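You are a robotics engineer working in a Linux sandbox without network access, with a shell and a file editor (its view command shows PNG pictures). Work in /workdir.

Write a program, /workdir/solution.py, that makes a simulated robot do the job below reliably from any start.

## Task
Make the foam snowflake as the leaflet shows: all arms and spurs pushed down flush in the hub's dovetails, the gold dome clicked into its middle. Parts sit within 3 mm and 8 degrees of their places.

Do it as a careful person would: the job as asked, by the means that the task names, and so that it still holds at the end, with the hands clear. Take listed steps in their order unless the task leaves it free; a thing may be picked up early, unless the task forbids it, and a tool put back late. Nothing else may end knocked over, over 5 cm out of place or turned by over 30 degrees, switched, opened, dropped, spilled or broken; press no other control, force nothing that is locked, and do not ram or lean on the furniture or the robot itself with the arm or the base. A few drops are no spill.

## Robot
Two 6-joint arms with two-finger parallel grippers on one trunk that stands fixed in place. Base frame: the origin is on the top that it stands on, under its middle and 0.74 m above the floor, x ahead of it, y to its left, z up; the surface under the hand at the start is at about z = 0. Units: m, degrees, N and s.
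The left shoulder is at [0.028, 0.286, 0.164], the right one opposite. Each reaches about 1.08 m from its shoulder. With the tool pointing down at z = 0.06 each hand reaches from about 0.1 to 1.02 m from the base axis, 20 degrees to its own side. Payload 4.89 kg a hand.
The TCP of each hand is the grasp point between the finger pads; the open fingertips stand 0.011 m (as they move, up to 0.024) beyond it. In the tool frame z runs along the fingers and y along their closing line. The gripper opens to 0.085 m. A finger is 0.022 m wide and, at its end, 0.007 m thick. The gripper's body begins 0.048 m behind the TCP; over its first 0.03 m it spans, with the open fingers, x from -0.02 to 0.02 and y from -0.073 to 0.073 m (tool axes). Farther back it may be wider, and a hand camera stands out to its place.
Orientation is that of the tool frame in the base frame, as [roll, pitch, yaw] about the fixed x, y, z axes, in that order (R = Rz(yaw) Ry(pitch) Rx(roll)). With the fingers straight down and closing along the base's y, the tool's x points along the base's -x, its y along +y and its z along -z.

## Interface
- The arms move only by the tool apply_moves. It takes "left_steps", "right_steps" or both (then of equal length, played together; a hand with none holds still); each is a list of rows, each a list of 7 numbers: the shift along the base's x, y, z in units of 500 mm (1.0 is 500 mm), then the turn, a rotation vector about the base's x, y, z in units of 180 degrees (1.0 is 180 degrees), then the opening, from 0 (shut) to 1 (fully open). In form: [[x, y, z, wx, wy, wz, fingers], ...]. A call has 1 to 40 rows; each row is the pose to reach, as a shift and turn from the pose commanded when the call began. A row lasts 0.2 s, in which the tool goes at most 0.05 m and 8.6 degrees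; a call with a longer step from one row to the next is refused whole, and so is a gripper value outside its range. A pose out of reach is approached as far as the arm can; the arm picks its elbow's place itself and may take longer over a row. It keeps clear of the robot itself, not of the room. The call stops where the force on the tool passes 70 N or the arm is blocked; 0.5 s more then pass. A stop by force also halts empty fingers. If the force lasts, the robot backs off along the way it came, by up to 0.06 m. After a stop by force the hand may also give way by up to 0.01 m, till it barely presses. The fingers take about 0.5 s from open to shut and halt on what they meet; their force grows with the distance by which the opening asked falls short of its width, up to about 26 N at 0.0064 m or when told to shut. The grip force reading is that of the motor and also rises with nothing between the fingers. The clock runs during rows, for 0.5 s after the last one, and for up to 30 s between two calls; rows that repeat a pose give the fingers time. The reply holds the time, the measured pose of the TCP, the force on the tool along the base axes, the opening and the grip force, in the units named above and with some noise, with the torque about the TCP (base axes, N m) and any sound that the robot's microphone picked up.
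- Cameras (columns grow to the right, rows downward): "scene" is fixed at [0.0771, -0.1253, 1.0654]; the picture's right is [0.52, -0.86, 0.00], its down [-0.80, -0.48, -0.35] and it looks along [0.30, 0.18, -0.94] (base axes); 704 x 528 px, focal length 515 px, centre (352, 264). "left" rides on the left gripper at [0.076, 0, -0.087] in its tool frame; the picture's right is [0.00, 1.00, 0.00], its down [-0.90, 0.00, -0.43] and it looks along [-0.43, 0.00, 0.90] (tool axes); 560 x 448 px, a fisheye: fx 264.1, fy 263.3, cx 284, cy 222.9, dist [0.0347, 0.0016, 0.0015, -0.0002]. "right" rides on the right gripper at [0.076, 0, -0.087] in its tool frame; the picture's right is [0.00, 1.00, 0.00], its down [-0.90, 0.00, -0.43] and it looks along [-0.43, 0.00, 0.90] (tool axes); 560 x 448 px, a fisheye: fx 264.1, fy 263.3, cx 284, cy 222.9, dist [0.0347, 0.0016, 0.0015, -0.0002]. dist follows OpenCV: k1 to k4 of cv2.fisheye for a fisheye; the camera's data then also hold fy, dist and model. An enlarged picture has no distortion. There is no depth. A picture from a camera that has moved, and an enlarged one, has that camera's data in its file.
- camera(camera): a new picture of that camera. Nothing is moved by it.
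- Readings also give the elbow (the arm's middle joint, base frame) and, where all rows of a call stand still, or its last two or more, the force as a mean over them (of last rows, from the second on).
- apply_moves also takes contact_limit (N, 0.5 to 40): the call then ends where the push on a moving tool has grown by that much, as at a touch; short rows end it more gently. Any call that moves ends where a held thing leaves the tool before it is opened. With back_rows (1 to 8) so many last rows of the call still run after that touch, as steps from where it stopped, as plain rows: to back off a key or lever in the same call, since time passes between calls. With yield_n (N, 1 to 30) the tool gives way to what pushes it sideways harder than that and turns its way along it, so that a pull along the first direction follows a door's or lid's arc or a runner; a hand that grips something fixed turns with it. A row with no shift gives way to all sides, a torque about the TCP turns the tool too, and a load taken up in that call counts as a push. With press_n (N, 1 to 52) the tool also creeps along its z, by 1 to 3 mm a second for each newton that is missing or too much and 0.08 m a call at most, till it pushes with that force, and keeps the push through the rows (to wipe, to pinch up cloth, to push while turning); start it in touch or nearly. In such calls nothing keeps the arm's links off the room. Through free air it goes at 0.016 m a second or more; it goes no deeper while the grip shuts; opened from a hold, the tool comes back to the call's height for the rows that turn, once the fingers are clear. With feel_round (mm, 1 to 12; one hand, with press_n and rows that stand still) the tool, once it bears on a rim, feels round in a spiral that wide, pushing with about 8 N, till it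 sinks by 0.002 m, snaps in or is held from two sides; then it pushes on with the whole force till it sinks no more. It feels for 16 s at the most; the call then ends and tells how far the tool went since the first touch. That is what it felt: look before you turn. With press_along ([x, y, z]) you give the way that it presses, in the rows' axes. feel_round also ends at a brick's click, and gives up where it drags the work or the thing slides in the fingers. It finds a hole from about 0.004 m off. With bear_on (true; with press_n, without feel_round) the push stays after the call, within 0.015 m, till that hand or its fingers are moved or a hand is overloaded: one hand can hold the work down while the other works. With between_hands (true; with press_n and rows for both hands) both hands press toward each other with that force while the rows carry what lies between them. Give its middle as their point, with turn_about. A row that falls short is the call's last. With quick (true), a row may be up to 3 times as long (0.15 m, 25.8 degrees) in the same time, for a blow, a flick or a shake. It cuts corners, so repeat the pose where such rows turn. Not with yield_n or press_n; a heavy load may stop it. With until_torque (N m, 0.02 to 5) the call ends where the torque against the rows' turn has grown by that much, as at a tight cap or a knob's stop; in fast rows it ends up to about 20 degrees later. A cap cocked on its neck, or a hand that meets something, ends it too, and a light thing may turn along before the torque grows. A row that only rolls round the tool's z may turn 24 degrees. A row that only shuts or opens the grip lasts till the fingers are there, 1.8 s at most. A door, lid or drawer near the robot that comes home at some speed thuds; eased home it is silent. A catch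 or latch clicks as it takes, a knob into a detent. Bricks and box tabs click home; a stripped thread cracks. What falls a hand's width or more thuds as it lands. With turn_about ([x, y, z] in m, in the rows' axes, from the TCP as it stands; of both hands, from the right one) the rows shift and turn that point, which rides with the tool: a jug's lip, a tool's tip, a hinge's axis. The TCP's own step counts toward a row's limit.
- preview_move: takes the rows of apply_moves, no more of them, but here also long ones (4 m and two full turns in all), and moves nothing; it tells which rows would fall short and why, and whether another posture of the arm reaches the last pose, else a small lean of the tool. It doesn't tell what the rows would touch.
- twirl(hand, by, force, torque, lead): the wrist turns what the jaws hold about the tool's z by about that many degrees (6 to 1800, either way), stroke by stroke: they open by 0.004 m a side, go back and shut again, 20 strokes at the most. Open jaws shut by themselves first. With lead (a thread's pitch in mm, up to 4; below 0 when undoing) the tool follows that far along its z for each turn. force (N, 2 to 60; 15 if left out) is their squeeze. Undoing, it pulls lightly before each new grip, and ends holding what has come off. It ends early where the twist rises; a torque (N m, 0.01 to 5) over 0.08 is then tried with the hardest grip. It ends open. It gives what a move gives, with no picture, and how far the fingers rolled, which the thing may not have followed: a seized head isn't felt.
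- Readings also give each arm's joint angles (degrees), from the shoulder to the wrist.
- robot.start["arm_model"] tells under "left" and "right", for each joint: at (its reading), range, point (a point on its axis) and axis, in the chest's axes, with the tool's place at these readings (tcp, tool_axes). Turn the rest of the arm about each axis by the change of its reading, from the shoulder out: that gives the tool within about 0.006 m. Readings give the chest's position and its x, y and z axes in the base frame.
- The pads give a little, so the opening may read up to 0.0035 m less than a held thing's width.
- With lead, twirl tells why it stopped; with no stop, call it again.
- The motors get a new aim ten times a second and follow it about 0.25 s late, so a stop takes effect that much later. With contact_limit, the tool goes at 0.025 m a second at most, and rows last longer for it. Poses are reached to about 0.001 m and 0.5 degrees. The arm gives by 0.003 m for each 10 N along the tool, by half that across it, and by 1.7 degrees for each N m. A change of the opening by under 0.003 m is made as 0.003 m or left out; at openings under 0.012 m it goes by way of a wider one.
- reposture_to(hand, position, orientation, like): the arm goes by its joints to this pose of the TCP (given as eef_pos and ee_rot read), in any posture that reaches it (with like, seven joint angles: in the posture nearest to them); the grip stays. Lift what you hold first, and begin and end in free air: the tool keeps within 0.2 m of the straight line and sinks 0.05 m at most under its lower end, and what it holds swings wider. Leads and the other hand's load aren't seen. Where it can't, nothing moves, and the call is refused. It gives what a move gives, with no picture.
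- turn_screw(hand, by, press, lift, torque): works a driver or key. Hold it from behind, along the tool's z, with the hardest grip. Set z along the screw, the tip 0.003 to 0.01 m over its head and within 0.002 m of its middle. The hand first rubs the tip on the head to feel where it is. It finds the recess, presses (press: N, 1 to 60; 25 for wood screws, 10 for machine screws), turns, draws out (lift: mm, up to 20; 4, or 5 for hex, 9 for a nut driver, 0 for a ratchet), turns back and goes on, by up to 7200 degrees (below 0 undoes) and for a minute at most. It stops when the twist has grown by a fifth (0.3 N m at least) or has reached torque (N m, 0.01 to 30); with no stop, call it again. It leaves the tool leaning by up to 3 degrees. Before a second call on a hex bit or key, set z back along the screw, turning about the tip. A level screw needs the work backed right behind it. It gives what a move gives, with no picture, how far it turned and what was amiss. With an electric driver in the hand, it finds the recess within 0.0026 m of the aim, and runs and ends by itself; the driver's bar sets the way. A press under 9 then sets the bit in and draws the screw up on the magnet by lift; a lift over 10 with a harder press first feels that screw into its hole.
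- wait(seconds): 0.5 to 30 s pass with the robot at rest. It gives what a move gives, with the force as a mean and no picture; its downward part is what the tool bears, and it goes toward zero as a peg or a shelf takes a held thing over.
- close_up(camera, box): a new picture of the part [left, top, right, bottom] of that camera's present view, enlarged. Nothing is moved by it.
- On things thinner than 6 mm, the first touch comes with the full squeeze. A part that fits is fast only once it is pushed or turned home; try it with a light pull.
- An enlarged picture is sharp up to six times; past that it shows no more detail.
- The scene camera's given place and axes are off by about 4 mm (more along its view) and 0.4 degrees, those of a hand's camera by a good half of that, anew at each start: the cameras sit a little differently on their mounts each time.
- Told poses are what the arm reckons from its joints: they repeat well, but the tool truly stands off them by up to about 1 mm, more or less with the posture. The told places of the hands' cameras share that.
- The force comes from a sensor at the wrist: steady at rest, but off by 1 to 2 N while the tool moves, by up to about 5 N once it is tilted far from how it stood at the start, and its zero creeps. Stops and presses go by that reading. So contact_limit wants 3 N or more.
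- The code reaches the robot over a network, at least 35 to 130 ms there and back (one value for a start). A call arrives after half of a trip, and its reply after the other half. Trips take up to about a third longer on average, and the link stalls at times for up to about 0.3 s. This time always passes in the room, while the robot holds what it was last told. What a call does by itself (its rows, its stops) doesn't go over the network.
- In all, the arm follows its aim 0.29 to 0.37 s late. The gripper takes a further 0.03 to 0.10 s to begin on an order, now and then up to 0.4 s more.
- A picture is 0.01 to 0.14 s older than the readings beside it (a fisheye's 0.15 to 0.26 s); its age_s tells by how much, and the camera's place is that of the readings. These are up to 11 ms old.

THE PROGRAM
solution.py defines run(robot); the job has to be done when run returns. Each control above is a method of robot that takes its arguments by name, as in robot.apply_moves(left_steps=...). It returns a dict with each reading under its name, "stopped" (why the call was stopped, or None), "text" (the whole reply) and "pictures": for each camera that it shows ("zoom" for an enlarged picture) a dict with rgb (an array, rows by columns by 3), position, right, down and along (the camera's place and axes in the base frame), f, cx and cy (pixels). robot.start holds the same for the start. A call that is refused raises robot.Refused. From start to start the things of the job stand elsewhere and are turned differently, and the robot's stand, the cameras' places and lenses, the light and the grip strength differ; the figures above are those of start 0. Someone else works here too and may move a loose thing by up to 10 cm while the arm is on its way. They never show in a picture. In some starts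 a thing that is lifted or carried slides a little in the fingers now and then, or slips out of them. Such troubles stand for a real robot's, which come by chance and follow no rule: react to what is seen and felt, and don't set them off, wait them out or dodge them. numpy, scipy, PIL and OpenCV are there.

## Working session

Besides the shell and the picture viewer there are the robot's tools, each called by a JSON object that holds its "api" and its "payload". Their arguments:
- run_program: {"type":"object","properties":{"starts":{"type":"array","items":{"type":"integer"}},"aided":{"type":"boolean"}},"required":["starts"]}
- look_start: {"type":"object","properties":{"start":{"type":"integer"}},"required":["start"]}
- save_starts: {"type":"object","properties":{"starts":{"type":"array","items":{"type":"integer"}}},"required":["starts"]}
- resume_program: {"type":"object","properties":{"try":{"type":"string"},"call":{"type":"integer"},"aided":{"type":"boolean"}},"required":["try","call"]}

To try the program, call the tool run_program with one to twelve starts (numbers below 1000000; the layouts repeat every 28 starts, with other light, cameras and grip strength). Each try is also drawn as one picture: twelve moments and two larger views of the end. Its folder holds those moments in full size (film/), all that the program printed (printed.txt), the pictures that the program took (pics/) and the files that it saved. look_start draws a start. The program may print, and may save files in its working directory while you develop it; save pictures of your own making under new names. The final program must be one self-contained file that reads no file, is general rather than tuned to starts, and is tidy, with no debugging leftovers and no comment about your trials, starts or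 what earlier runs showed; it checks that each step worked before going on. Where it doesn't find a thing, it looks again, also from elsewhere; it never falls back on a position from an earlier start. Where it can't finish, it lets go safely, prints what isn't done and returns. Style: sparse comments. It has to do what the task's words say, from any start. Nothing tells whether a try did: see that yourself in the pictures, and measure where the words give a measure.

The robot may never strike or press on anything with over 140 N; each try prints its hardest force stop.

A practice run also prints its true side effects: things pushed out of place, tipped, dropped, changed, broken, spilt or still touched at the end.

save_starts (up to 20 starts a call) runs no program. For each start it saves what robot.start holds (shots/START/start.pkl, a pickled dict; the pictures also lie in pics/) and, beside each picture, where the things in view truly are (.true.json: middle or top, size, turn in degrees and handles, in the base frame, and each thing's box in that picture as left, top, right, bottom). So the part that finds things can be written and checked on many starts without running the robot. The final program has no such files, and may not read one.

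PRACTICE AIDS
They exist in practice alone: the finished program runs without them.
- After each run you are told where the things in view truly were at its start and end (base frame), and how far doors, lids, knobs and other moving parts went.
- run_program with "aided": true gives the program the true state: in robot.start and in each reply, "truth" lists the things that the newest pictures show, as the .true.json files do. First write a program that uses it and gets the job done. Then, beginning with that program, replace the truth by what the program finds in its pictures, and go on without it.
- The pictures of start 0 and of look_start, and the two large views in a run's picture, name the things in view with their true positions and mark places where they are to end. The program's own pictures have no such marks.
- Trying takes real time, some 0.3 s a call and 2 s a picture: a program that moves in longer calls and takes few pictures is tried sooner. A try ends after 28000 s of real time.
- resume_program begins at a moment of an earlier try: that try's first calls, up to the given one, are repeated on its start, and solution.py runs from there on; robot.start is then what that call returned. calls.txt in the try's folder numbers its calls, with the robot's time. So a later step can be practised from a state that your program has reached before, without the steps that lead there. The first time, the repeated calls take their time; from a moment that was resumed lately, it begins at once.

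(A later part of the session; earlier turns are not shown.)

```bash
cd /workdir; cat src/a_geom.py src/b_view.py
```

```text
"""Assembles the foam snowflake: spurs, then arms, then the dome, guided by the hand cameras."""
import copy
import functools
import itertools
from collections import Counter
from dataclasses import dataclass, field

import cv2
import numpy as np
from scipy.spatial.transform import Rotation

MM = 0.001
THICK = 20 * MM
BOARD = 12 * MM
HUB_RIM = 55.5 * MM
FLAKE_RADIUS = 142 * MM
FULL_OPENING = 85 * MM
ROUGH, PLAIN, FINEST = range(3)  # how many of a shape's edges are looked for


# ---------------------------------------------------------------- poses (4x4 matrices)

def pose(rot=None, pos=(0, 0, 0)):
    m = np.eye(4)
    if rot is not None:
        m[:3, :3] = rot
    m[:3, 3] = pos
    return m


def shift(x=0.0, y=0.0, z=0.0):
    return pose(None, (x, y, z))


def turn(axis, degrees):
    return pose(Rotation.from_euler(axis, degrees, degrees=True).as_matrix())


def twist(v):
    return pose(Rotation.from_rotvec(v[3:]).as_matrix(), v[:3])


def untwist(m):
    return np.r_[m[:3, 3], Rotation.from_matrix(m[:3, :3]).as_rotvec()]


def inv(m):
    return pose(m[:3, :3].T, -m[:3, :3].T @ m[:3, 3])


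def apply(m, pts):
    return np.asarray(pts) @ m[:3, :3].T + m[:3, 3]


def unit(v):
    return v / (np.linalg.norm(v, axis=-1, keepdims=True) + 1e-12)


def heading(m):
    return np.degrees(np.arctan2(m[1, 0], m[0, 0]))


def tilt(m):
    return np.degrees(np.arccos(np.clip(m[2, 2], -1, 1)))


def level(x, y, z, yaw):
    return shift(x, y, z) @ turn("z", yaw)


def moved_to(m, point):
    return pose(m[:3, :3], point)


def backed(tool, distance):
    return tool @ shift(z=-distance)


def gap_between(a, b):
    """Distance (m) and angle (degrees) between two poses."""
    d = untwist(inv(a) @ b)
    return np.linalg.norm(d[:3]), np.degrees(np.linalg.norm(d[3:]))


def spread(shift_mm, turn_deg):
    """Standard deviations of a pose along and about its own axes."""
    return np.r_[np.broadcast_to(shift_mm, 3) * MM, np.radians(np.broadcast_to(turn_deg, 3))]


# ---------------------------------------------------------------- shapes

class Box:
    """A box between two corners (mm), with points on its surface."""

    def __init__(self, a, b, spacing=20):
        self.lo, self.hi = np.minimum(a, b) * MM, np.maximum(a, b) * MM
        counts = np.ceil(np.abs(np.subtract(a, b)) / spacing).astype(int) + 1
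        grid = np.stack(np.meshgrid(*map(np.linspace, self.lo, self.hi, counts)), -1).reshape(-1, 3)
        self.hull = grid[self.distance(grid) > -1e-9]

    def distance(self, pts):
        return np.maximum(self.lo - pts, pts - self.hi).max(-1)


class Prism:
    """A flat part: an outline (mm) extruded about z = 0. `cap` is the outline of its faces where bevelled."""
    CELL = 0.2 * MM
    BEVEL = 1.5 * MM

    def __init__(self, outline, cap=None, hole=None):
        self.half = THICK / 2
        self.scale = np.ones(3)
        self.slope = 0.0 if cap is None else MM / self.BEVEL
        self.outline = np.array(outline, float) * MM
        rings = [(self.outline, self.outline if cap is None else np.array(cap, float) * MM)]
        if hole is not None:
            rings.append((np.array(hole, float)[::-1] * MM,) * 2)
        self.lo = np.r_[self.outline.min(0), -self.half]
        self.hi = np.r_[self.outline.max(0), self.half]
        self.middle = (self.lo + self.hi) / 2
        self._make_field([ring for ring, _ in rings])
        self._make_edges(rings)
        self.hull = np.r_[[[*p, z] for p in self.outline for z in self.lo[2:] * [1, -1]], self.points[::4]]

    def _make_field(self, rings):
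        self.origin = self.lo[:2] - 30 * MM
        size = np.ceil((self.hi[:2] + 30 * MM - self.origin) / self.CELL).astype(int)
        mask = np.zeros(size[::-1], np.uint8)
        cv2.fillPoly(mask, [np.round((r - self.origin) / self.CELL * 16).astype(np.int32) for r in rings], 1, shift=4)
        inner = cv2.distanceTransform(mask, cv2.DIST_L2, 5)
        self.field = (cv2.distanceTransform(1 - mask, cv2.DIST_L2, 5) - np.maximum(inner - 1, 0)) * self.CELL

    def _make_edges(self, rings):
        rows = []

        def add(a, b, face1, face2):
            length = np.linalg.norm(b - a)
            if length > 1.5 * MM:
                count = max(1, int((length - MM) / (1.3 * MM)))
                for s in 0.5 * MM + (np.arange(count) + 0.5) / count * (length - MM):
                    rows.append([a + (b - a) * s / length, (b - a) / length, face1, face2])

        for ring, cap in rings:
            along = unit(np.roll(ring, -1, 0) - ring)
            side = np.c_[along[:, 1], -along[:, 0], np.zeros(len(ring))]
            inset = np.linalg.norm(cap - ring, axis=1) > 0
            for i in range(len(ring)):
                j = (i + 1) % len(ring)
                for up in (-1, 1):
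                    top, face = np.array([0, 0, up]), side[i]
                    if inset[i] and inset[j]:
                        face = unit(side[i] * self.BEVEL + top * (side[i, :2] @ (ring[i] - cap[i])))
                        z = up * (self.half - self.BEVEL)
                        add(np.r_[ring[i], z], np.r_[ring[j], z], face, side[i])
                    add(np.r_[cap[i], up * self.half], np.r_[cap[j], up * self.half], top, face)
                z = self.half - self.BEVEL * inset[i]
                add(np.r_[ring[i], -z], np.r_[ring[i], z], side[i], side[i - 1])
        self.points, self.tangents, self.face1, self.face2 = np.array(rows, float).transpose(1, 0, 2)

    def distance(self, pts):
        """Signed distance from the surface, valid up to 30 mm."""
        pts = pts / self.scale
        cell = np.rint((pts[..., :2] - self.origin) / self.CELL).astype(int)
        flat = self.field[np.clip(cell[..., 1], 0, self.field.shape[0] - 1),
                          np.clip(cell[..., 0], 0, self.field.shape[1] - 1)]
        over = np.abs(pts[..., 2]) - self.half
        return np.maximum(flat + self.slope * (pts[..., 0] < 0) * np.clip(over + self.BEVEL, 0, self.BEVEL), over)

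    def edges(self, eye, detail):
        """Edge points and tangents that face a camera at `eye`; the bevels' creases count as fine detail."""
        sight = unit(eye - self.points)
        one, two = (sight * self.face1).sum(1), (sight * self.face2).sum(1)
        low, sharp = np.minimum(one, two), (self.face1 * self.face2).sum(1) < (0.85 if detail == FINEST else 0.3)
        keep = (np.maximum(one, two) > 0.03) & ((low < 0) | (sharp & (low > 0.03)))
        return self.points[keep], self.tangents[keep]

    def squashed(self, ratio):
        """The same part, narrowed by a grip."""
        other = copy.copy(self)
        other.scale = np.array([1, ratio, 1])
        other.points, other.tangents = self.points * other.scale, unit(self.tangents * other.scale)
        other.face1, other.face2 = unit(self.face1 / other.scale), unit(self.face2 / other.scale)
        return other


class Dome:
    """The centre dome, with its origin where the peg meets the body."""
    RADIUS, SKIRT, CAP, PEG_RADIUS, PEG = np.array([21.85, 7.8, 14.2, 8.5, 10]) * MM
    LEANING, OVERTURNED = 35, 161  # its tilt when it rests on rim and peg, and on its cap

    def __init__(self):
        rise = np.radians(np.linspace(0, 88, 30))
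        body = [(self.RADIUS, 0), *zip(self.RADIUS * np.cos(rise), self.SKIRT + self.CAP * np.sin(rise))]
        peg = [(self.PEG_RADIUS, 0), (self.PEG_RADIUS, MM - self.PEG), (7.3 * MM, -self.PEG)]
        around = np.radians(np.arange(0, 360, 3))
        self.clouds = [np.array([[r * np.cos(a), r * np.sin(a), z] for r, z in profile for a in around])
                       for profile in (body, peg)]
        self.hull = np.concatenate(self.clouds)[::7]
        self.lo, self.hi = self.hull.min(0), self.hull.max(0)
        self.middle = np.array([0, 0, 8 * MM])
        self.rim, self.peg_end = self.clouds[0][:len(around)], self.clouds[1][-len(around):]

    def distance(self, pts):
        r, z = np.linalg.norm(pts[..., :2], axis=-1), pts[..., 2]
        body = np.maximum(np.hypot(r, np.maximum(z - self.SKIRT, 0) * self.RADIUS / self.CAP) - self.RADIUS, -z)
        return np.minimum(body, np.maximum(r - self.PEG_RADIUS, np.abs(z) - self.PEG))

    def edges(self, eye, detail):
        """Points and tangents of the outline seen from `eye`; from below, also of the rim and the peg's end."""
        sight = unit(self.middle - eye)
        from_below = sight[2] > 0.35
        across = np.linalg.svd(sight[None])[2][1:]
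        points = []
        if from_below:
            points += [*self.rim[(self.rim * (eye - self.rim)).sum(1) > 0], *(self.peg_end if detail > ROUGH else [])]
        tangents = [unit(np.cross([0, 0, 1], point)) for point in points]
        for cloud in self.clouds[:2 - from_below]:
            flat = (cloud - eye) @ across.T / ((cloud - eye) @ sight)[:, None]
            ring = cloud[cv2.convexHull(np.float32(flat * 1000), returnPoints=False)[:, 0]]
            for a, b in zip(ring, np.roll(ring, -1, 0)):
                count = max(1, int(np.linalg.norm(np.cross(b - a, sight)) / MM))
                points += [a + (b - a) * (i + 0.5) / count for i in range(count)]
                tangents += [unit(b - a)] * count
        return np.array(points), np.array(tangents)


def hides(shape, at, pts, eye):
    """Which of the points does the shape, at pose `at`, hide from the eye?"""
    back = inv(at)
    start = apply(back, pts)
    ray = unit(apply(back, eye) - start) + 1e-9
    a, b = (shape.lo - start) / ray, (shape.hi - start) / ray
    near, far = np.maximum(np.minimum(a, b).max(1), 0.5 * MM), np.maximum(a, b).min(1)
    hit = far > near
    steps = near[hit, None] + (far - near)[hit, None] * np.linspace(0.02, 0.98, 20)
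    hit[hit] = (shape.distance(start[hit, None] + ray[hit, None] * steps[..., None]) < -0.1 * MM).any(1)
    return hit


def distances(pts, obstacles):
    """Each point's distance from the nearest of the (shape, pose) pairs."""
    return np.min([shape.distance(apply(inv(at), pts)) for shape, at in obstacles], axis=0)


def from_segment(pts, a, b):
    share = np.clip((pts - a) @ (b - a) / ((b - a) @ (b - a)), 0, 1)
    return np.linalg.norm(pts - a - share[:, None] * (b - a), axis=1)


def mirrored(half):
    """A counter-clockwise outline from its upper half, given from tail to tip."""
    return [(x, -y) for x, y in half] + list(half[-2::-1])


def dovetailed(end, neck, body):
    """A part whose bevelled tail has these half widths at its end and its neck."""
    return Prism(mirrored([(-14, end), (0, neck)] + body),
                 mirrored([(-13, end - 1.03 - (end - neck) / 14), (0, neck - 1.03)] + body))


def twig(root, centre):
    """A round-ended branch of an arm's outline."""
    arc = np.radians(52 + np.linspace(90, -90, 7))
    return [root[0], *(centre + 4.5 * np.c_[np.cos(arc), np.sin(arc)]).tolist(), root[1]]


def hub_shape():
    outline = []
    for k in range(12):
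        floor, mouth = (9.39, 6.2) if k % 2 else (5.86, 3.85)
        tooth = [(55.5, -mouth), (41.55, -floor), (41.55, floor), (55.5, mouth), (55.5, 55.5 * np.tan(np.pi / 12))]
        outline += list(np.array(tooth) @ turn("z", 30 * k)[:2, :2].T)
    return Prism(outline, hole=[10.29 * turn("z", 60 * k)[:2, 0] for k in range(6)])


# Arms and spurs have their origin between the shoulders and x towards the tip.
SHAPES = {
    "hub": hub_shape(),
    "dome": Dome(),
    "spur": dovetailed(5.5, 3.45, [(0, 6), (12, 8), (24, 8), (40, 0)]),
    "arm": dovetailed(9, 5.8, [(0, 9), *twig([(34.35, 8.07), (45.55, 7.77)], (50.75, 22.35)),
                               *twig([(57.8, 7.44), (69, 7.14)], (69.3, 15.2)), (74, 7), (86, 0)]),
}


# ---------------------------------------------------------------- pictures and model fitting

class View:
    """A picture with its camera; `mount` corrects the camera's told pose."""

    def __init__(self, pic, mount=np.eye(4), blockers=()):
        self.pic = pic
        self.rgb = np.ascontiguousarray(pic["rgb"][..., :3])
        self.size = np.array(self.rgb.shape[1::-1])
        axes = Rotation.from_matrix(np.column_stack([pic["right"], pic["down"], pic["along"]])).as_matrix()
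        self.at = pose(axes, pic["position"]) @ mount
        self.eye = self.at[:3, 3]
        self.focal = np.array([pic["f"], pic.get("fy", pic["f"])])
        self.centre = np.array([pic["cx"], pic["cy"]]) - 0.5
        self.fisheye = pic.get("model") == "fisheye"
        self.blockers = list(blockers)
        self._smooth = {}

    def project(self, pts):
        p = (np.asarray(pts) - self.eye) @ self.at[:3, :3]
        if not self.fisheye:
            return p[..., :2] / np.maximum(p[..., 2:], 1e-3) * self.focal + self.centre
        r = np.linalg.norm(p[..., :2], axis=-1, keepdims=True) + 1e-12
        angle = np.arctan2(r, p[..., 2:])
        bent = angle * np.polyval([*self.pic["dist"][::-1], 1], angle ** 2)
        return p[..., :2] / r * bent * self.focal + self.centre

    def inside(self, uv, margin=3):
        framed = ((uv >= margin) & (uv <= self.size - 1 - margin)).all(-1)
        return framed & (np.linalg.norm((uv - self.centre) / self.focal, axis=-1) < 1.08)

    def pixels_per_m(self, point):
        return self.focal[0] / np.linalg.norm(point - self.eye)

    def smooth(self, sigma):
        if sigma not in self._smooth:
            self._smooth[sigma] = cv2.GaussianBlur(self.rgb.astype(np.float32), (0, 0), sigma)
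        return self._smooth[sigma]

    def sample(self, uv, sigma=0.8):
        uv = np.asarray(uv, np.float32)
        return cv2.remap(self.smooth(sigma), uv[..., 0], uv[..., 1], cv2.INTER_LINEAR, borderMode=cv2.BORDER_REPLICATE)

    def visible_edges(self, shape, at, others=(), every=1, detail=PLAIN):
        pts, tangents = (a[::every] for a in shape.edges(apply(inv(at), self.eye), detail))
        world = apply(at, pts)
        keep = self.inside(self.project(world))
        for other in [(shape, at), *others, *self.blockers]:
            keep[keep] = ~hides(*other, world[keep], self.eye)
        return pts[keep], tangents[keep]

    def project_edges(self, at, pts, tangents):
        uv = self.project(apply(at, pts))
        return uv, unit(self.project(apply(at, pts + tangents * 0.2 * MM)) - uv)

    def find_edges(self, at, pts, tangents, reach):
        """Looks across each model edge for colour steps: pixels, normals, and each step's offset and strength."""
        uv, along = self.project_edges(at, pts, tangents)
        normal = np.c_[-along[:, 1], along[:, 0]]
        step = max(1.0, reach / 12)
        offsets = np.arange(-np.ceil(reach / step) - 2, np.ceil(reach / step) + 3) * step
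        line = uv[:, None] + normal[:, None] * offsets[:, None]
        sigma = 0.8 if step < 1.5 else 1.6
        rails = [self.sample(line + along[:, None] * side * 2 * step, sigma) for side in (-1, 0, 1)]
        profile = sum(rails) / 3
        slope = np.linalg.norm(profile[:, 2:] - profile[:, :-2], axis=2)
        across = np.linalg.norm(rails[2] - rails[0], axis=2)[:, 2:-2] / 2
        gain = 130 / (profile[:, 2:-2].mean(2) + 40)
        before, peak, after = slope[:, :-2], slope[:, 1:-1], slope[:, 2:]
        strength = np.where((peak > before) & (peak >= after) & (across < 0.6 * peak), peak, 0)
        fine = 0.5 * (after - before) / np.maximum(2 * peak - before - after, 1e-6)
        return uv, normal, offsets[2:-2] + np.clip(fine, -0.5, 0.5) * step, np.clip((strength - 3) * gain / 26, 0, 1)


def match_edges(offset, weight, expected, width):
    """For each edge point the best colour step near its expected offset, with a robust weight."""
    merit = weight / (1 + ((offset - expected[:, None]) / width) ** 2) ** 2
    best = merit.argmax(1)
    rows = np.arange(len(best))
    return offset[rows, best], merit[rows, best]


def fit(view, shape, at, reaches, prior=None, others=()):
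    """Moves a shape until its edges meet the picture's. `reaches` are search distances in mm, coarse to fine,
    `prior` is a pose with its spread. Returns the pose and the share of its edges that were found."""
    anchor, sigma = prior or (at, spread(30, 40))
    scale = view.pixels_per_m(apply(at, shape.middle))
    for reach in reaches:
        pts, tangents = view.visible_edges(shape, at, others, 2 if reach > 1 else 1, FINEST if reach < 2 else ROUGH)
        if len(pts) < 15:
            return at, 0.0
        reach = max(reach * MM * scale, 2.5)
        uv, normal, offset, weight = view.find_edges(at, pts, tangents, reach)

        def moved(m):
            return ((view.project(apply(m, pts)) - uv) * normal).sum(1)

        jac = np.column_stack([moved(at @ twist(d)) for d in np.eye(6) * 1e-5]) / 1e-5
        for width in reach * np.array([1, 0.7, 0.5, 0.35, 0.35]):
            now = moved(at)
            found, merit = match_edges(offset, weight, now, width)
            w = merit / (0.5 * width + 1) ** 2
            lhs = jac.T @ (jac * w[:, None]) + np.diag(sigma ** -2.0)
            rhs = jac.T @ (w * (found - now)) - untwist(inv(anchor) @ at) / sigma ** 2
            at = at @ twist(np.linalg.solve(lhs, rhs))
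    return at, support(view, shape, at, others)


def support(view, shape, at, others=()):
    """The share of a shape's visible edges that the picture shows."""
    pts, tangents = view.visible_edges(shape, at, others)
    if len(pts) < 20:
        return 0.0
    _, _, offset, weight = view.find_edges(at, pts, tangents, 3)
    return float((np.minimum(weight * 4, 1) * (np.abs(offset) < 1.3)).max(1).mean())


# ---------------------------------------------------------------- finding things

# The logarithm of blue over red.
BLUENESS = {"spur": (0.33, 2), "arm": (-0.25, 0.3), "dome": (-9, -0.85)}


def edge_bins(view, shape, at, scale, every):
    """A shape's edge points in the picture shrunk by `scale`, and which of eight directions they run in."""
    uv, along = view.project_edges(at, *view.visible_edges(shape, at, every=every))
    return np.int32((uv + 0.5) * scale), np.rint(np.arctan2(along[:, 1], along[:, 0]) * 8 / np.pi).astype(int) % 8


def edge_maps(view, scale, known):
    """Edge strength for each direction, without the edges of known things."""
    small = cv2.resize(view.rgb, None, fx=scale, fy=scale, interpolation=cv2.INTER_AREA)
    small = cv2.GaussianBlur(np.log(small.astype(np.float32) + 20), (0, 0), 0.7)
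    gy, gx = np.gradient(small, axis=(0, 1))
    slopes = [np.linalg.norm(gy * np.cos(a) - gx * np.sin(a), axis=2) for a in np.arange(8) * np.pi / 8]
    maps = [np.float32(np.clip((slopes[k] - 1.5 * slopes[k - 4] - 0.01) / 0.07, 0, 1)) for k in range(8)]
    for thing in known:
        for cell, k in zip(*edge_bins(view, *thing, scale, 1)):
            for near in (k - 1, k, k - 7):
                cv2.circle(maps[near], cell.tolist(), 2, 0, -1)
    return [cv2.GaussianBlur(cv2.dilate(m, None), (0, 0), 1) for m in maps]


def search(view, shape, guesses, reach, count, known=()):
    """Slides each guessed pose level by up to `reach` mm to where it meets most edges; returns the best ones."""
    middle = apply(guesses[0], shape.middle)
    per_mm = view.pixels_per_m(middle) * MM
    scale = min(1.0, 1 / per_mm)
    r = int(reach * per_mm * scale)
    maps = [np.pad(m, (r, r + 1)) for m in edge_maps(view, scale, known)]
    found = []
    for at in guesses:
        cells, bins = edge_bins(view, shape, at, scale, 3)
        if len(cells) < 15:
            continue
        total = sum(maps[k][v:v + 2 * r + 1, u:u + 2 * r + 1] for k, (u, v) in zip(bins, cells))
        best = np.array(np.unravel_index(total.argmax(), total.shape))[::-1]
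        probes = view.project(apply(at, shape.middle) + np.diag([MM, MM, 0]))
        slide = np.linalg.solve((probes[:2] - probes[2]).T, (best - r) / scale) * MM
        found.append((total.max() / (len(cells) + 3), shift(*slide) @ at))
    return sorted(found, key=lambda item: -item[0])[:count]


class TopView:
    """A wide picture redrawn as seen from above, in log colours."""
    CELL = 1.5 * MM

    def __init__(self, view, known=()):
        span = np.arange(-0.36, 0.36, self.CELL)
        self.grid = np.stack(np.meshgrid(view.eye[0] + span, view.eye[1] + span, [28 * MM]), -1)[:, :, 0]
        uv = view.project(self.grid)
        self.colour = np.log(view.sample(uv) + 8)
        cover = np.zeros(view.rgb.shape[:2], np.uint8)
        for shape, at in [*known, *view.blockers]:
            cv2.fillConvexPoly(cover, cv2.convexHull(np.int32(view.project(apply(at, shape.hull)))), 1)
        cover = cv2.remap(cv2.dilate(cover, None, iterations=2), np.float32(uv), None, cv2.INTER_NEAREST)
        self.free = view.inside(uv) & (cover == 0)

    def disc(self, radius):
        return cv2.getStructuringElement(cv2.MORPH_ELLIPSE, (2 * int(radius / self.CELL) + 1,) * 2)

    def bright_discs(self, count=3):
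        """Where something as large as the hub stands out white from a dark ground."""
        white = self.colour.min(2)
        inner, ring = np.float32(self.disc(38 * MM)), np.float32(self.disc(80 * MM))
        cv2.circle(ring, (len(ring) // 2,) * 2, int(60 * MM / self.CELL), 0, -1)
        inside, around = (cv2.filter2D(white, -1, kernel / kernel.sum()) for kernel in (inner, ring))
        contrast = (inside - around) * self.free
        peaks = (contrast == cv2.dilate(contrast, self.disc(30 * MM))) & (contrast > 0.2)
        return self.grid[peaks][np.argsort(-contrast[peaks])[:count]]

    def blobs(self):
        """Patches with the colour and size of a part, as (kind, place)."""
        bright = cv2.morphologyEx(self.colour[..., 2], cv2.MORPH_TOPHAT, self.disc(24 * MM)) > 0.18
        blueness = self.colour[..., 2] - self.colour[..., 0]
        for kind, least, most in (("spur", 200, 3000), ("arm", 500, 8000), ("dome", 400, 3500)):
            low, high = BLUENESS[kind]
            mask = self.free & (blueness > low) & (blueness < high) & (bright | (kind == "dome"))
            count, labels = cv2.connectedComponents(cv2.morphologyEx(np.uint8(mask), cv2.MORPH_OPEN, np.ones((3, 3))))
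            areas = np.bincount(labels.ravel()) * (self.CELL / MM) ** 2
            for label in range(1, count):
                if least < areas[label] < most:
                    yield kind, self.grid[labels == label].mean(0)


def colour_fits(view, kind, at):
    """Has the picture this part's colour where the part would be?"""
    shape = SHAPES[kind]
    inner = apply(at, shape.middle + 0.6 * (shape.hull - shape.middle))
    inner = inner[shape.distance(apply(inv(at), inner)) < 0]
    for blocker in view.blockers:
        inner = inner[~hides(*blocker, inner, view.eye)]
    if len(inner) == 0:
        return False
    red, _, blue = np.log(view.sample(view.project(inner)[None])[0] + 8).T
    return BLUENESS[kind][0] < np.median(blue - red) < BLUENESS[kind][1]


def leeway(kind, at, shift_mm, turn_deg):
    """A prior for fitting a loose part; a dome on its peg or on its cap has little room to tilt."""
    if kind == "dome":
        turn_deg = 0.5 if tilt(at) < 3 else 3 if tilt(at) > 150 else turn_deg
    return at, spread(shift_mm, turn_deg)


def ways_to_lie(kind, spot):
    """Groups of poses that a part with its middle at the spot may have; the less likely ones have a handicap."""
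    if kind == "dome":
        groups = [(0, 360, [0], [0]), (0.03, 30, [0], [Dome.OVERTURNED]), (0.15, 30, [0], [Dome.LEANING, 90])]
    else:
        groups = [(0, 10, [0], [0]), (0.05, 15, [0, -22, 22], [0, -25, 25, 90])]
    for handicap, step, pitches, rolls in groups:
        yield handicap, [shift(*spot) @ turn("ZYX", angles) @ shift(*-SHAPES[kind].middle)
                         for angles in itertools.product(range(0, 360, step), pitches, rolls)]
```

```bash
cd /workdir; cat src/c_hand.py src/d_world.py src/e_plan.py
```

```text
# ---------------------------------------------------------------- the arms

class Setback(Exception):
    """A step did not work out, and the scene has to be looked at again."""


def fingertip(opening):
    """How far the fingertips stand beyond the TCP."""
    return (np.sqrt(57.15 ** 2 - (opening / MM / 2 - 5.5) ** 2) - 32.56) * MM


@functools.lru_cache(maxsize=None)
def finger_boxes(opening_mm):
    tip, face = fingertip(opening_mm * MM) / MM, opening_mm / 2
    return [Box((-width, side * face, tip - start), (width, side * (face + thickness), tip - end), spacing)
            for side in (-1, 1)
            for width, thickness, start, end, spacing in
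            ((11, 7, 0, 37, 4), (7.5, 13, 7, 37, 4), (11, 19, 32, 48, 8), (14, 33, 46, 75, 11))]


PALM = Box((-20, -73, -56), (20, 73, -100))
HOUSING = [Box((-20, -73, -48), (20, 73, -100)), Box((-40, -40, -90), (40, 40, -185)),
           Box((-58, -25, -86), (103, 25, -135))]
HOUSING_POINTS = np.concatenate([box.hull for box in HOUSING])


@functools.lru_cache(maxsize=None)
def finger_points(opening_mm):
    return np.concatenate([box.hull for box in finger_boxes(opening_mm)])


class Hand:
    """One arm with its gripper and camera."""
    SHOULDER_HEIGHT, UPPER_ARM, FOREARM = 0.164, 0.425, 0.392
    WRIST_OFFSET, WRIST_LENGTH, TOOL_LENGTH = 0.134, 0.1, 0.242
    ROLL_LIMIT = np.radians(164)

    def __init__(self, robot, name, readings):
        self.robot, self.name, self.readings = robot, name, readings
        self.side = 1 if name == "left" else -1
        self.base = np.array([0.06, 0.42 * self.side, 0])
        self.aim = self.at
        self.opening = FULL_OPENING
        self.mount = np.eye(4)
        self.calibrated = False
        self.load = None
        self.depth_errors = dict.fromkeys(SHAPES, 0.0)
        self.heard = ""
        self.wide = self.wide_from = None

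    @property
    def at(self):
        rot = Rotation.from_euler("xyz", self.readings[self.name + "_ee_rot"], degrees=True)
        return pose(rot.as_matrix(), self.readings[self.name + "_eef_pos"])

    @property
    def gap(self):
        return self.readings[self.name + "_finger_gap"]

    @property
    def force(self):
        return np.array(self.readings[self.name + "_wrist_force"])

    def wrist_axes(self, wrist, along):
        """The axis of the arm's pitch joints, and that of the wrist's middle joint."""
        x, y, _ = wrist - self.base
        swing = np.arctan2(y, x) + self.side * np.arcsin(min(self.WRIST_OFFSET / np.hypot(x, y), 1))
        across = np.array([-np.sin(swing), np.cos(swing), 0])
        return across, unit(np.cross(along, across))

    def posture(self, at):
        """A tool pose as the wrist's bearing and reach, the TCP's height, the tool's lean in x and y, and its roll."""
        out, along = at[:3, 0], at[:3, 2]
        wrist = at[:3, 3] - self.TOOL_LENGTH * along
        back = -self.wrist_axes(wrist, along)[1]
        x, y, _ = wrist - self.base
        return np.array([np.arctan2(y, x), np.hypot(x, y), at[2, 3], along[0], along[1],
                         np.arctan2(np.cross(back, out) @ along, back @ out)])

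    def tool_pose(self, posture):
        bearing, reach, height, lean_x, lean_y, roll = posture
        along = np.array([lean_x, lean_y, -np.sqrt(1 - lean_x ** 2 - lean_y ** 2)])
        wrist = self.base + reach * np.array([np.cos(bearing), np.sin(bearing), 0])
        back = -self.wrist_axes(wrist, along)[1]
        out = back * np.cos(roll) + np.cross(along, back) * np.sin(roll)
        x, y, _ = wrist + self.TOOL_LENGTH * along
        return pose(np.column_stack([out, np.cross(along, out), along]), [x, y, height])

    def wrist_points(self, at):
        wrist = at[:3, 3] - self.TOOL_LENGTH * at[:3, 2]
        across, ahead = self.wrist_axes(wrist, at[:3, 2])
        knee = wrist - self.WRIST_LENGTH * ahead
        return np.array([wrist, wrist + 0.03 * ahead, knee, knee + self.side * self.WRIST_OFFSET * across])

    def self_room(self, at, opening):
        """How far the wrist and the gripper keep from this arm's base, shoulder and upper arm."""
        wrist, _, knee, forearm_end = self.wrist_points(at)
        out = unit(forearm_end - knee)
        top = self.base + [0, 0, self.SHOULDER_HEIGHT]
        shoulder = top - self.WRIST_OFFSET * out
        span = np.linalg.norm(knee - shoulder)
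        cos = np.clip((self.UPPER_ARM ** 2 + span ** 2 - self.FOREARM ** 2) / (2 * span * self.UPPER_ARM), -1, 1)
        upper_arm = cos * (knee - shoulder) + np.sqrt(1 - cos ** 2) * np.cross(knee - shoulder, self.side * out)
        capsules = [(top - [0, 0, 0.1], top + [0, 0, 0.02], 0.06), (shoulder - 0.024 * out, top, 0.06),
                    (shoulder, shoulder + self.UPPER_ARM * unit(upper_arm), 0.052)]
        thick = np.r_[np.linspace(forearm_end + 0.013 * out, knee - 0.1 * (wrist - knee), 6),
                      np.linspace(knee, wrist, 4), apply(at, np.linspace([0, 0, -0.26], [0, 0, -0.095], 6))]
        thin = apply(at, np.r_[finger_points(round(opening / MM))[::3], [[0.083, 0, -0.095]]])
        return min(min(from_segment(thick, a, b).min() - 0.04, from_segment(thin, a, b).min()) - radius
                   for a, b, radius in capsules)

    def reaches(self, at, opening=30 * MM):
        if at[2, 2] > -0.5:
            return False
        _, reach, _, _, _, roll = self.posture(at)
        tool_ends = apply(at, [[0, 0, 0], [0, 0, -self.TOOL_LENGTH]])
        from_other = np.linalg.norm((tool_ends - self.base * [1, -1, 1])[:, :2], axis=1).min()
        return (0.17 < reach < 0.85 and from_other > 0.3 and abs(roll) < self.ROLL_LIMIT
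                and (reach > 0.42 or self.self_room(at, opening) > 48 * MM))

    def sweep(self, start, goal):
        """Poses from start to goal that keep away from the arm's base and from the end of its roll."""
        a, b = self.posture(start), self.posture(goal)
        count = max(gap_between(start, goal)[0] / 0.04, (np.linalg.norm((b - a)[3:]) + abs(b[0] - a[0])) / 0.14)
        return [self.tool_pose(p) for p in np.linspace(a, b, int(count) + 2)[1:-1]] + [goal]

    def offsets(self, path):
        """The poses as shifts and turns from the commanded one, in the units of the robot's rows."""
        here, spin, rows = self.aim, np.zeros(3), []
        for at in path:
            short = Rotation.from_matrix(at[:3, :3] @ here[:3, :3].T).as_rotvec() / np.pi
            spin = min(short, short - 2 * unit(short), key=lambda v: np.linalg.norm(v - spin))
            rows.append(np.r_[(at[:3, 3] - here[:3, 3]) / 0.5, spin])
        return rows

    def steps(self, rows):
        return {self.name + "_steps": [[*map(float, row), float(self.opening / FULL_OPENING)] for row in rows]}

    def can_follow(self, path):
        path = path[::-1][::len(path) // 40 + 1][::-1]
        try:
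            reply = self.robot.preview_move(**self.steps(self.offsets(path)))
        except self.robot.Refused as why:
            log("preview refused", why)  #D
            return False
        if "every row is in reach" not in reply["text"]: log("preview", self.name, reply["text"][:400])  #D
        return "every row is in reach" in reply["text"]

    def follow(self, path, opening=None, step=48 * MM, rest=1, limit=None):
        """Goes through the poses, until the push has grown by `limit`. Returns why it was stopped, or None."""
        if opening is not None:
            self.opening = opening
        rows = [np.zeros(6)]
        for end in self.offsets(path):
            change = end - rows[-1]
            count = max(np.linalg.norm(change[:3]) * 0.5 / step, np.linalg.norm(change[3:]) * 180 / 8.4)
            rows += list(np.linspace(rows[-1], end, int(count) + 2)[1:])
        rows = rows[1:] + rows[-1:] * rest
        if len(rows) > 40 or max(np.linalg.norm(row[3:]) for row in rows) > 0.95:
            if len(path) == 1:
                path = [self.aim @ twist(untwist(inv(self.aim) @ path[0]) / 2), path[0]]
            half = len(path) // 2
            return self.follow(path[:half], None, step, 0, limit) or self.follow(path[half:], None, step, rest, limit)
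        reply = self.robot.apply_moves(**self.steps(rows), **({"contact_limit": limit} if limit else {}))
        self.readings.update(reply)
        self.aim = self.at if reply["stopped"] or gap_between(self.at, path[-1])[0] > 8 * MM else path[-1]
        self.heard += " ".join(line for line in reply["text"].splitlines() if line.startswith("heard"))
        logmove(self, path[-1], reply)  #D
        return reply["stopped"]

    def go(self, path, opening=None, rest=1):
        """A move through free air, after which the commanded pose lies within half a motor step of the measured one."""
        stopped = self.follow(path, opening, rest=rest)
        at, half_step = self.at, spread(0.55, 0.5)
        lag = np.r_[self.aim[:3, 3] - at[:3, 3], untwist(self.aim @ inv(at))[3:]]
        lag = twist(np.clip(lag, -half_step, half_step))
        self.aim = pose(lag[:3, :3] @ at[:3, :3], at[:3, 3] + lag[:3, 3])
        distance, angle = gap_between(at, path[-1])
        if stopped or distance > 15 * MM or angle > 5:
            raise Setback(stopped or "the arm fell short")

    def grip(self, opening):
        self.follow([self.aim], opening, rest=3)

    def view(self, pic):
        boxes = [*finger_boxes(max(round(self.gap / MM) - 2, 0)), PALM]
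        keep(self, pic)  #D
        return View(pic, self.mount, [(box, self.at) for box in boxes])

    def picture(self):
        self.wide, self.wide_from = self.robot.camera(camera=self.name)["pictures"][self.name], self.at
        return self.view(self.wide)

    def close_up(self, points):
        """An enlarged picture that shows these points."""
        if self.wide is None:
            self.picture()
        wide = View(self.wide, self.mount)
        uv = wide.project(apply(self.wide_from @ inv(self.at), points))
        lo = np.clip(uv.min(0) - 8, 0, wide.size - 40)
        hi = np.clip(uv.max(0) + 8, lo + 40, wide.size)
        return self.view(self.robot.close_up(camera=self.name, box=[int(v) for v in (*lo, *hi)])["pictures"]["zoom"])


# ---------------------------------------------------------------- what is where

FLIP = turn("y", 180)
DOME_SLOT = 12
SLOTS = {"spur": range(0, 12, 2), "arm": range(1, 12, 2), "dome": [DOME_SLOT]}

# The kit's fixed parts, from the point of the table under the hub.
TABLE = Box((-900, -1500, -50), (1500, 1500, 0), 1000)
KIT_BOARD = Box((-158, -410, 0), (362, 410, 12), 100)
DOME_HOLDER = Box((112, -222, 12), (156, -178, 22), 10)
LEAFLET, LEAFLET_AT = Box((0, -212, 0), (20, 212, 330)), shift(0.161, 0, BOARD) @ turn("y", 36)
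WALL = Box((400, -1500, 0), (900, 1500, 1000), 1000)


def kind_of(slot):
    return next(kind for kind, slots in SLOTS.items() if slot in slots)


def in_hub(slot):
    """A seated part's pose in the hub's frame."""
    return shift(z=THICK / 2) if slot == DOME_SLOT else turn("z", 30 * slot) @ shift(HUB_RIM + 0.6 * MM)


@dataclass(eq=False)
class Part:
    kind: str
    at: np.ndarray
    moves: int = 0

    @property
    def shape(self):
        return SHAPES[self.kind]

    @property
    def middle(self):
        return apply(self.at, self.shape.middle)

    @property
    def upset(self):
        """Does it lie on its side or, if it is the dome, on its cap?"""
        return tilt(self.at) > 100 if self.kind == "dome" else abs(self.at[2, 1]) > abs(self.at[2, 2])


class World:
    def __init__(self):
        self.kit = self.hub = None
        self.seated = set()
        self.loose = []

    def seat(self, slot):
        return self.hub @ in_hub(slot)

    def free_slots(self, kind):
        return [slot for slot in SLOTS[kind] if slot not in self.seated]

    def next_kind(self):
        return next((kind for kind in SLOTS if self.free_slots(kind)), None)

    def leaflet(self):
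        return [] if self.kit is None else [(LEAFLET, self.kit @ LEAFLET_AT)]

    def fixtures(self):
        kit = [] if self.kit is None else [(box, self.kit) for box in (KIT_BOARD, DOME_HOLDER, WALL)]
        return [(TABLE, np.eye(4)), *kit, *self.leaflet()]

    def placed(self, without=None):
        return [(SHAPES[kind_of(slot)], self.seat(slot)) for slot in self.seated if slot != without]

    def flake(self):
        return [] if self.hub is None else [(SHAPES["hub"], self.hub), *self.placed()]

    def things(self, without=None):
        """The hub and all parts, apart from one loose part."""
        return self.flake() + [(part.shape, part.at) for part in self.loose if part is not without]

    def near(self, point, radius, without=None):
        return [(shape, at) for shape, at in self.things(without) if np.linalg.norm(at[:3, 3] - point) < radius + 0.09]

    def room(self, hand, at, opening, without=None):
        """The least room round the hand at this pose, less what its bulkier parts should keep."""
        obstacles = self.fixtures() + self.near(at[:3, 3], 0.2, without)
        fingers = apply(at, finger_points(round(opening / MM)))
        return min(distances(fingers, obstacles).min(),
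                   distances(fingers, self.leaflet() or obstacles).min() - 3 * MM,
                   distances(apply(at, HOUSING_POINTS), obstacles).min() - 7 * MM,
                   distances(hand.wrist_points(at), self.fixtures()).min() - 85 * MM)

    def over_board(self, pts, margin):
        local = apply(inv(self.kit), pts)[:, :2]
        return ((local > KIT_BOARD.lo[:2] + margin) & (local < KIT_BOARD.hi[:2] - margin)).all(1)

    def height_over_ground(self, shape, at):
        pts = apply(at, shape.hull)
        return (pts[:, 2] - BOARD * self.over_board(pts, 7 * MM)).min()

    def settled(self, kind, at, eye):
        """A seen pose, put face up and, if it lies level, moved along the line of sight onto what bears it."""
        if kind == "dome" and tilt(at) > 3:
            x, y, _ = at[:3, 2]
            return level(*at[:3, 3], np.degrees(np.arctan2(x, -y))) @ turn("x", tilt(at))
        if kind != "dome" and (at[2, 1] if abs(at[2, 1]) > abs(at[2, 2]) else at[2, 2]) < 0:
            at = at @ turn("x", 180)
        part = Part(kind, at)
        flat = level(*part.middle, heading(at)) @ turn("x", 90 * part.upset) @ shift(*-part.shape.middle)
        ground = BOARD * self.over_board([part.middle], -3 * MM)[0]
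        height, sight = apply(flat, part.shape.hull)[:, 2].min() - ground, part.middle - eye
        if gap_between(flat, at)[1] > (8 if part.upset else 3):
            return at
        for rise, tolerance in ((0, 14 if kind == "dome" else 11), (Dome.PEG, 7), (THICK, 7)):
            resting = shift(*(sight * (rise - height) / sight[2])) @ flat
            if distances(apply(resting, part.shape.hull), self.flake()).min() > -4 * MM:
                return resting if abs(height - rise) < tolerance * MM else at
        return at


# ---------------------------------------------------------------- planning

HOVER, LOOK_OPENING = 60 * MM, 45 * MM
TRAVEL_HEIGHTS = (0.095, 0.14, 0.2, 0.27, 0.34)
WIDTH = {"spur": 16 * MM, "arm": 17.7 * MM, "dome": 43 * MM}
SPUR_LENGTH = 54 * MM
TWIG_SPANS = {50.75: 53.7 * MM, 69.3: 39.4 * MM}  # by their place along an arm, in mm
RELEASE = 8 * MM


@dataclass
class Grasp:
    tool: np.ndarray  # in the part's frame, once the fingers are shut
    width: float
    opening: float
    roll: float = 0  # about the part's length, when it is put down
    skew: np.ndarray = field(default_factory=lambda: np.eye(4))  # how the fingers turn the part as they shut

    def on(self, part):
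        return part.at @ self.skew @ self.tool


@dataclass
class Plan:
    hand: Hand
    part: Part
    grasp: Grasp
    goal: np.ndarray
    slot: int = None


def lifted(tool):
    return shift(z=15 * MM) @ backed(tool, 35 * MM)


def pinch(frame, width, slack, roll=0):
    """A grasp that comes down the frame's z, closes along its y, and has the fingertips at its origin."""
    return Grasp(frame @ shift(z=fingertip(width - 4 * MM)) @ FLIP, width, width + slack * MM, roll)


def leaning_pinch(x, z, yaw, pitch, askew, width, slack, base=np.eye(4), roll=0):
    """Like pinch, leaning so that the pads' lower corner stays at the height z."""
    z += 11 * abs(np.sin(np.radians(pitch))) + (width / MM / 2 + slack / 2 + 7) * abs(np.sin(np.radians(askew))) / 2
    return pinch(base @ shift(x * MM, 0, z * MM) @ turn("ZYX", (yaw, pitch, askew)), width, slack, roll)


def bite(grasp, sides):
    """How far both pads reach past the part, given as points on each of its two sides."""
    x, _, z = np.moveaxis(apply(inv(grasp.tool), sides), -1, 0)
    return np.where(np.abs(x) < 10.5 * MM, fingertip(grasp.width - 4 * MM) - z, -1).max(1).min()


@functools.lru_cache(maxsize=None)
def fitting_grasps(kind):
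    """Grasps from which the camera sees the part's tail or peg go in."""
    if kind == "dome":
        return [leaning_pinch(0, 3, yaw, 0, 0, WIDTH[kind], slack) for slack in (18, 9) for yaw in range(0, 360, 15)]
    places = {"spur": (18, 22), "arm": (20, 22)}[kind]
    return [leaning_pinch(x, z, 0, 0, 0, WIDTH[kind], slack) for z in (-7, -3) for slack in (14, 9) for x in places]


# Grasps of an upset part that turn it as the hand leans over, so far that it falls the right way up.
TURNING_GRASPS = {
    "spur": [pinch(shift(13 * MM) @ turn("XZY", (-90, 90 * way, 25)) @ shift(-5 * MM, 0, -3.8 * MM),
                   SPUR_LENGTH, 14, roll if way < 0 else 180 - roll) for roll in (10, 22) for way in (-1, 1)],
    "dome": [pinch(shift(z=4 * MM) @ turn("XZ", (-angle, -90)) @ shift(z=-7 * MM), WIDTH["dome"], 16, roll)
             for angle, roll in ((104, 56), (108, 60), (104, 61))],
    "arm": [],
}


@functools.lru_cache(maxsize=None)
def ranked_grasps(kind, upset):
    """All grasps that can take a part elsewhere, each with a measure of its risk."""
    places = {"spur": (18, 10, 24), "arm": (20, 10, 0), "dome": [0]}[kind]
    yaws = range(0, 360, 30) if kind == "dome" else (0, 180)
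    width, top, low, base, roll = WIDTH[kind], THICK / 2, -7, np.eye(4), 0
    if kind == "dome" and upset:
        top, low, base, roll = Dome.SKIRT, -3, shift(z=Dome.SKIRT) @ FLIP, Dome.OVERTURNED
    elif kind == "dome":
        top, low = 15 * MM, 3
    elif upset:
        width, top, low, base, roll = THICK, WIDTH[kind] / 2, -5, turn("x", -90), 90 if kind == "spur" else 55
    rims = [[[x * (kind != "dome"), side * width / 2, top] for x in np.arange(-16, 17) * MM] for side in (-1, 1)]
    styles = [(0, up, slack, -2 * slack) for up in (0, 4) for slack in (14, 9)]
    styles += [(skew, 0, 12 + abs(skew) / 2, 1.5 * abs(skew) - 20) for skew in (-30, -15, 15, 30) if kind != "dome"]
    ranked = []
    for x, yaw, pitch, askew in itertools.product(places, yaws, range(-48, 49, 12), range(-24, 25, 8)):
        for skew, up, slack, risk in styles:
            grasp = leaning_pinch(x, low + up, yaw, pitch, askew, width, slack, base, roll)
            pivot = base @ shift(x * MM)
            grasp.skew = pivot @ turn("z", skew) @ inv(pivot)
            depth = bite(grasp, apply(pivot, rims))
            risk += 10 * places.index(x) + 4 * up + abs(pitch) + (8 if skew else 4) * abs(askew)
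            if depth > (4.5 * MM if skew else 0):
                ranked.append((risk + 60 * (depth < 4.5 * MM), grasp))
    if kind == "spur":
        for yaw, pitch, aside, deeper in itertools.product((-90, 90), range(-54, 55, 6), range(-6, 7, 3), (0, 2)):
            frame = base @ shift(y=aside * MM)
            grasp = leaning_pinch(13, low - upset - deeper, yaw, pitch, 0, SPUR_LENGTH, 14, frame, roll)
            if bite(grasp, [[[40 * MM, 0, 0]], [[-14 * MM, 0, 0]]]) > 1.5 * MM:
                ranked.append((abs(pitch) + 3 * abs(aside) + 5 * deeper, grasp))
    if kind == "arm" and not upset:
        for (x, span), yaw, pitch, askew in itertools.product(TWIG_SPANS.items(), yaws, range(-54, 55, 6), (0, -8, 8)):
            for aside in (0, -4, 4):
                grasp = leaning_pinch(x + aside, low, yaw, pitch, askew, span, 12)
                if bite(grasp, [[[x * MM, side * span / 2, z * MM] for z in range(11)] for side in (-1, 1)]) > 4.5 * MM:
                    ranked.append((40 + abs(pitch) + 4 * abs(askew) + 3 * abs(aside), grasp))
    return ranked


def moving_grasps(part):
    ranked = sorted(ranked_grasps(part.kind, part.upset), key=lambda item: item[0] - tilt(item[1].on(part)) / 2)
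    return (TURNING_GRASPS[part.kind] if part.upset else []) + [grasp for _, grasp in ranked]


class Planner:
    def __init__(self, world, hands):
        self.world, self.hands = world, hands
        self.failed = []  # tool poses that did not lead to a hold

    def hands_for(self, point):
        return sorted(self.hands, key=lambda hand: np.linalg.norm(point - hand.base))

    def can_take(self, hand, part, grasp, margin=1.5 * MM):
        tool = grasp.on(part)
        if any(np.less(gap_between(tool, other), (6 * MM, 10)).all() for other in self.failed):
            return False
        wide = max(grasp.opening, LOOK_OPENING)
        return (all(hand.reaches(at, wide) for at in (tool, backed(tool, HOVER), lifted(tool)))
                and self.world.room(hand, tool, grasp.width, part) > margin
                and all(self.world.room(hand, backed(tool, back), grasp.opening) > margin
                        for back in (0, 12 * MM, 25 * MM, HOVER)))

    def can_leave(self, hand, part, grasp, goal):
        tool = goal @ grasp.tool
        return (hand.reaches(tool, grasp.opening) and hand.reaches(lifted(tool), grasp.opening)
                and self.world.room(hand, tool, grasp.width + RELEASE, part) > 1.5 * MM)

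    def lies_free(self, part):
        others = self.world.near(part.middle, 0.06, part)
        return not others or distances(apply(shift(z=12 * MM) @ part.at, part.shape.hull), others).min() > -2 * MM

    def in_the_way(self, slot, without=None):
        """The loose parts that lie where this slot's part, or the fingers that bring it, have to go."""
        kind = kind_of(slot)
        grasp = fitting_grasps(kind)[0]
        fingers = apply(grasp.tool, finger_points(round((grasp.width + RELEASE) / MM)))
        pts = apply(self.world.seat(slot), np.r_[SHAPES[kind].hull, fingers])
        return [part for part in self.world.loose
                if part is not without and distances(pts, [(part.shape, part.at)]).min() < 4 * MM]

    def serves(self, hand, slot):
        return slot == DOME_SLOT or hand.reaches(self.world.seat(slot) @ shift(20 * MM) @ FLIP)

    def fittings(self, hand, part):
        """Ways for this hand to put the part straight into the hub."""
        grasps = (grasp for grasp in fitting_grasps(part.kind) if not part.upset and self.can_take(hand, part, grasp))
        for grasp in itertools.islice(grasps, 3):
            start = hand.posture(grasp.on(part))[5]
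            goals = [(slot, self.world.seat(slot) @ turn("z", yaw)) for slot in self.world.free_slots(part.kind)
                     for yaw in (range(0, 360, 30) if slot == DOME_SLOT else [0])]
            goals.sort(key=lambda goal: (sum(self.serves(h, goal[0]) for h in self.hands),
                                         abs(hand.posture(goal[1] @ grasp.tool)[5] - start)))
            for slot, goal in goals:
                if self.can_leave(hand, part, grasp, goal) and not self.in_the_way(slot, part):
                    yield Plan(hand, part, grasp, goal, slot)

    def is_handy(self, part):
        """Can some hand go on with a part that lies like this?"""
        if part.upset:
            return any(self.can_take(hand, part, grasp, 2 * MM) and self.gets_to(hand, grasp.on(part), grasp.opening)
                       for grasp in TURNING_GRASPS[part.kind] for hand in self.hands)
        slots = self.world.free_slots(part.kind)
        grasps = fitting_grasps(part.kind)[:24 if part.kind == "dome" else 1]
        return any(self.can_take(hand, part, grasp, 2 * MM) for grasp in grasps for hand in self.hands
                   if not slots or any(self.serves(hand, slot) for slot in slots))

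    def gets_to(self, hand, tool, opening):
        try:
            return bool(self.route(hand, shift(*self.world.hub[:2, 3], 0.14) @ FLIP, backed(tool, HOVER), opening))
        except Setback:
            return False

    def free_places(self, hand, part, grasp, near):
        """Poses to put a part down in, on the board and outside the flake."""
        world = self.world
        spots = np.array(list(itertools.product(np.arange(-0.12, 0.2, 0.02), np.arange(-0.37, 0.38, 0.02), [0.022])))
        spots = apply(world.kit, spots)
        others = [*world.things(part), (DOME_HOLDER, world.kit), *world.leaflet()]
        edges = np.concatenate([apply(at, shape.hull[::3]) for shape, at in others])
        space = np.array([np.linalg.norm(edges - spot, axis=1).min() for spot in spots])
        space = np.minimum(space, np.linalg.norm(spots - world.hub[:3, 3], axis=1) - FLAKE_RADIUS)
        cost = np.linalg.norm(spots - near, axis=1) - 5 * np.minimum(space, 0.08)
        for spot in [spots[i] for i in np.argsort(cost) if space[i] > 30 * MM][:120]:
            for yaw in range(0, 360, 30):
                at = level(*spot, yaw) @ turn("x", grasp.roll) @ shift(*-part.shape.middle)
                tips = apply(at @ grasp.tool, finger_points(round(grasp.width / MM)))
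                at = shift(z=BOARD - min(apply(at, part.shape.hull)[:, 2].min(), tips[:, 2].min() - 2 * MM)) @ at
                pts = apply(at, part.shape.hull)
                if (world.over_board(pts, 5 * MM).all()
                        and np.linalg.norm(pts - world.hub[:3, 3], axis=1).min() > FLAKE_RADIUS + 5 * MM
                        and self.can_leave(hand, part, grasp, at) and distances(pts, others).min() > 12 * MM):
                    yield at

    def removals(self, part):
        """Ways to put a part where it can be taken properly."""
        grasps = moving_grasps(part)
        for hand in self.hands_for(part.middle):
            for grasp in itertools.islice((g for g in grasps if self.can_take(hand, part, g)), 60):
                places = self.free_places(hand, part, grasp, part.middle)
                handy = (at for at in places if self.is_handy(self.landing(part, grasp, at)))
                for at in itertools.islice(handy, 1):
                    yield Plan(hand, part, grasp, at)

    @staticmethod
    def landing(part, grasp, at):
        """The part as it will lie when let go in this pose."""
        if part.kind == "dome" and 0 < grasp.roll < 90:
            rim = shift(y=-Dome.RADIUS)
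            at = at @ rim @ turn("x", Dome.LEANING - grasp.roll) @ inv(rim)
        elif part.kind != "dome" and grasp.roll != 90:
            at = level(*at[:2, 3], BOARD + THICK / 2, heading(at))
        return Part(part.kind, at, part.moves + 1)

    def plans(self, kind, active):
        """What could be done next, the best first."""
        world = self.world
        loose = [part for part in world.loose if self.lies_free(part)]
        blocking = [part for slot in world.free_slots(kind) for part in self.in_the_way(slot)]
        wanted = sorted((part for part in loose if part.kind == kind),
                        key=lambda part: (part not in blocking, self.hands_for(part.middle)[0] is not active,
                                          np.linalg.norm(part.middle - world.hub[:3, 3])))
        for choice in (0, 1):
            for part in wanted:
                yield from itertools.islice(self.fittings(self.hands_for(part.middle)[choice], part), 3)
        neighbours = [part for part in loose for other in world.loose
                      if other.kind == kind and np.linalg.norm(part.middle - other.middle) < 0.1]
        for part in sorted(dict.fromkeys(blocking + wanted + neighbours),
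                           key=lambda part: part.moves + 2.5 * (part not in blocking + wanted)):
            if part in loose:
                yield from itertools.islice(self.removals(part), 25)

    def route(self, hand, start, goal, opening, load=None):
        """The lowest clear way between two poses; `load` is a held part with its pose in the hand."""
        part, held = load or (None, None)
        obstacles = self.world.fixtures() + self.world.things(part)

        def clear(at):
            return (self.world.room(hand, at, opening, part) > 8 * MM and hand.self_room(at, opening) > 45 * MM
                    and (not load or distances(apply(at @ held, part.shape.hull), obstacles).min() > 10 * MM))

        for height in TRAVEL_HEIGHTS:
            up, over = (backed(at, max(height - at[2, 3], 0) / max(-at[2, 2], 0.5)) for at in (start, goal))
            sweep = hand.sweep(up, over)
            if all(map(clear, sweep[:-1])):
                rise = [up, up] if up[2, 3] > start[2, 3] + 5 * MM else []
                return rise + sweep + ([over, goal] if over[2, 3] > goal[2, 3] else [])
        raise Setback("there is no free way for the hand")
```

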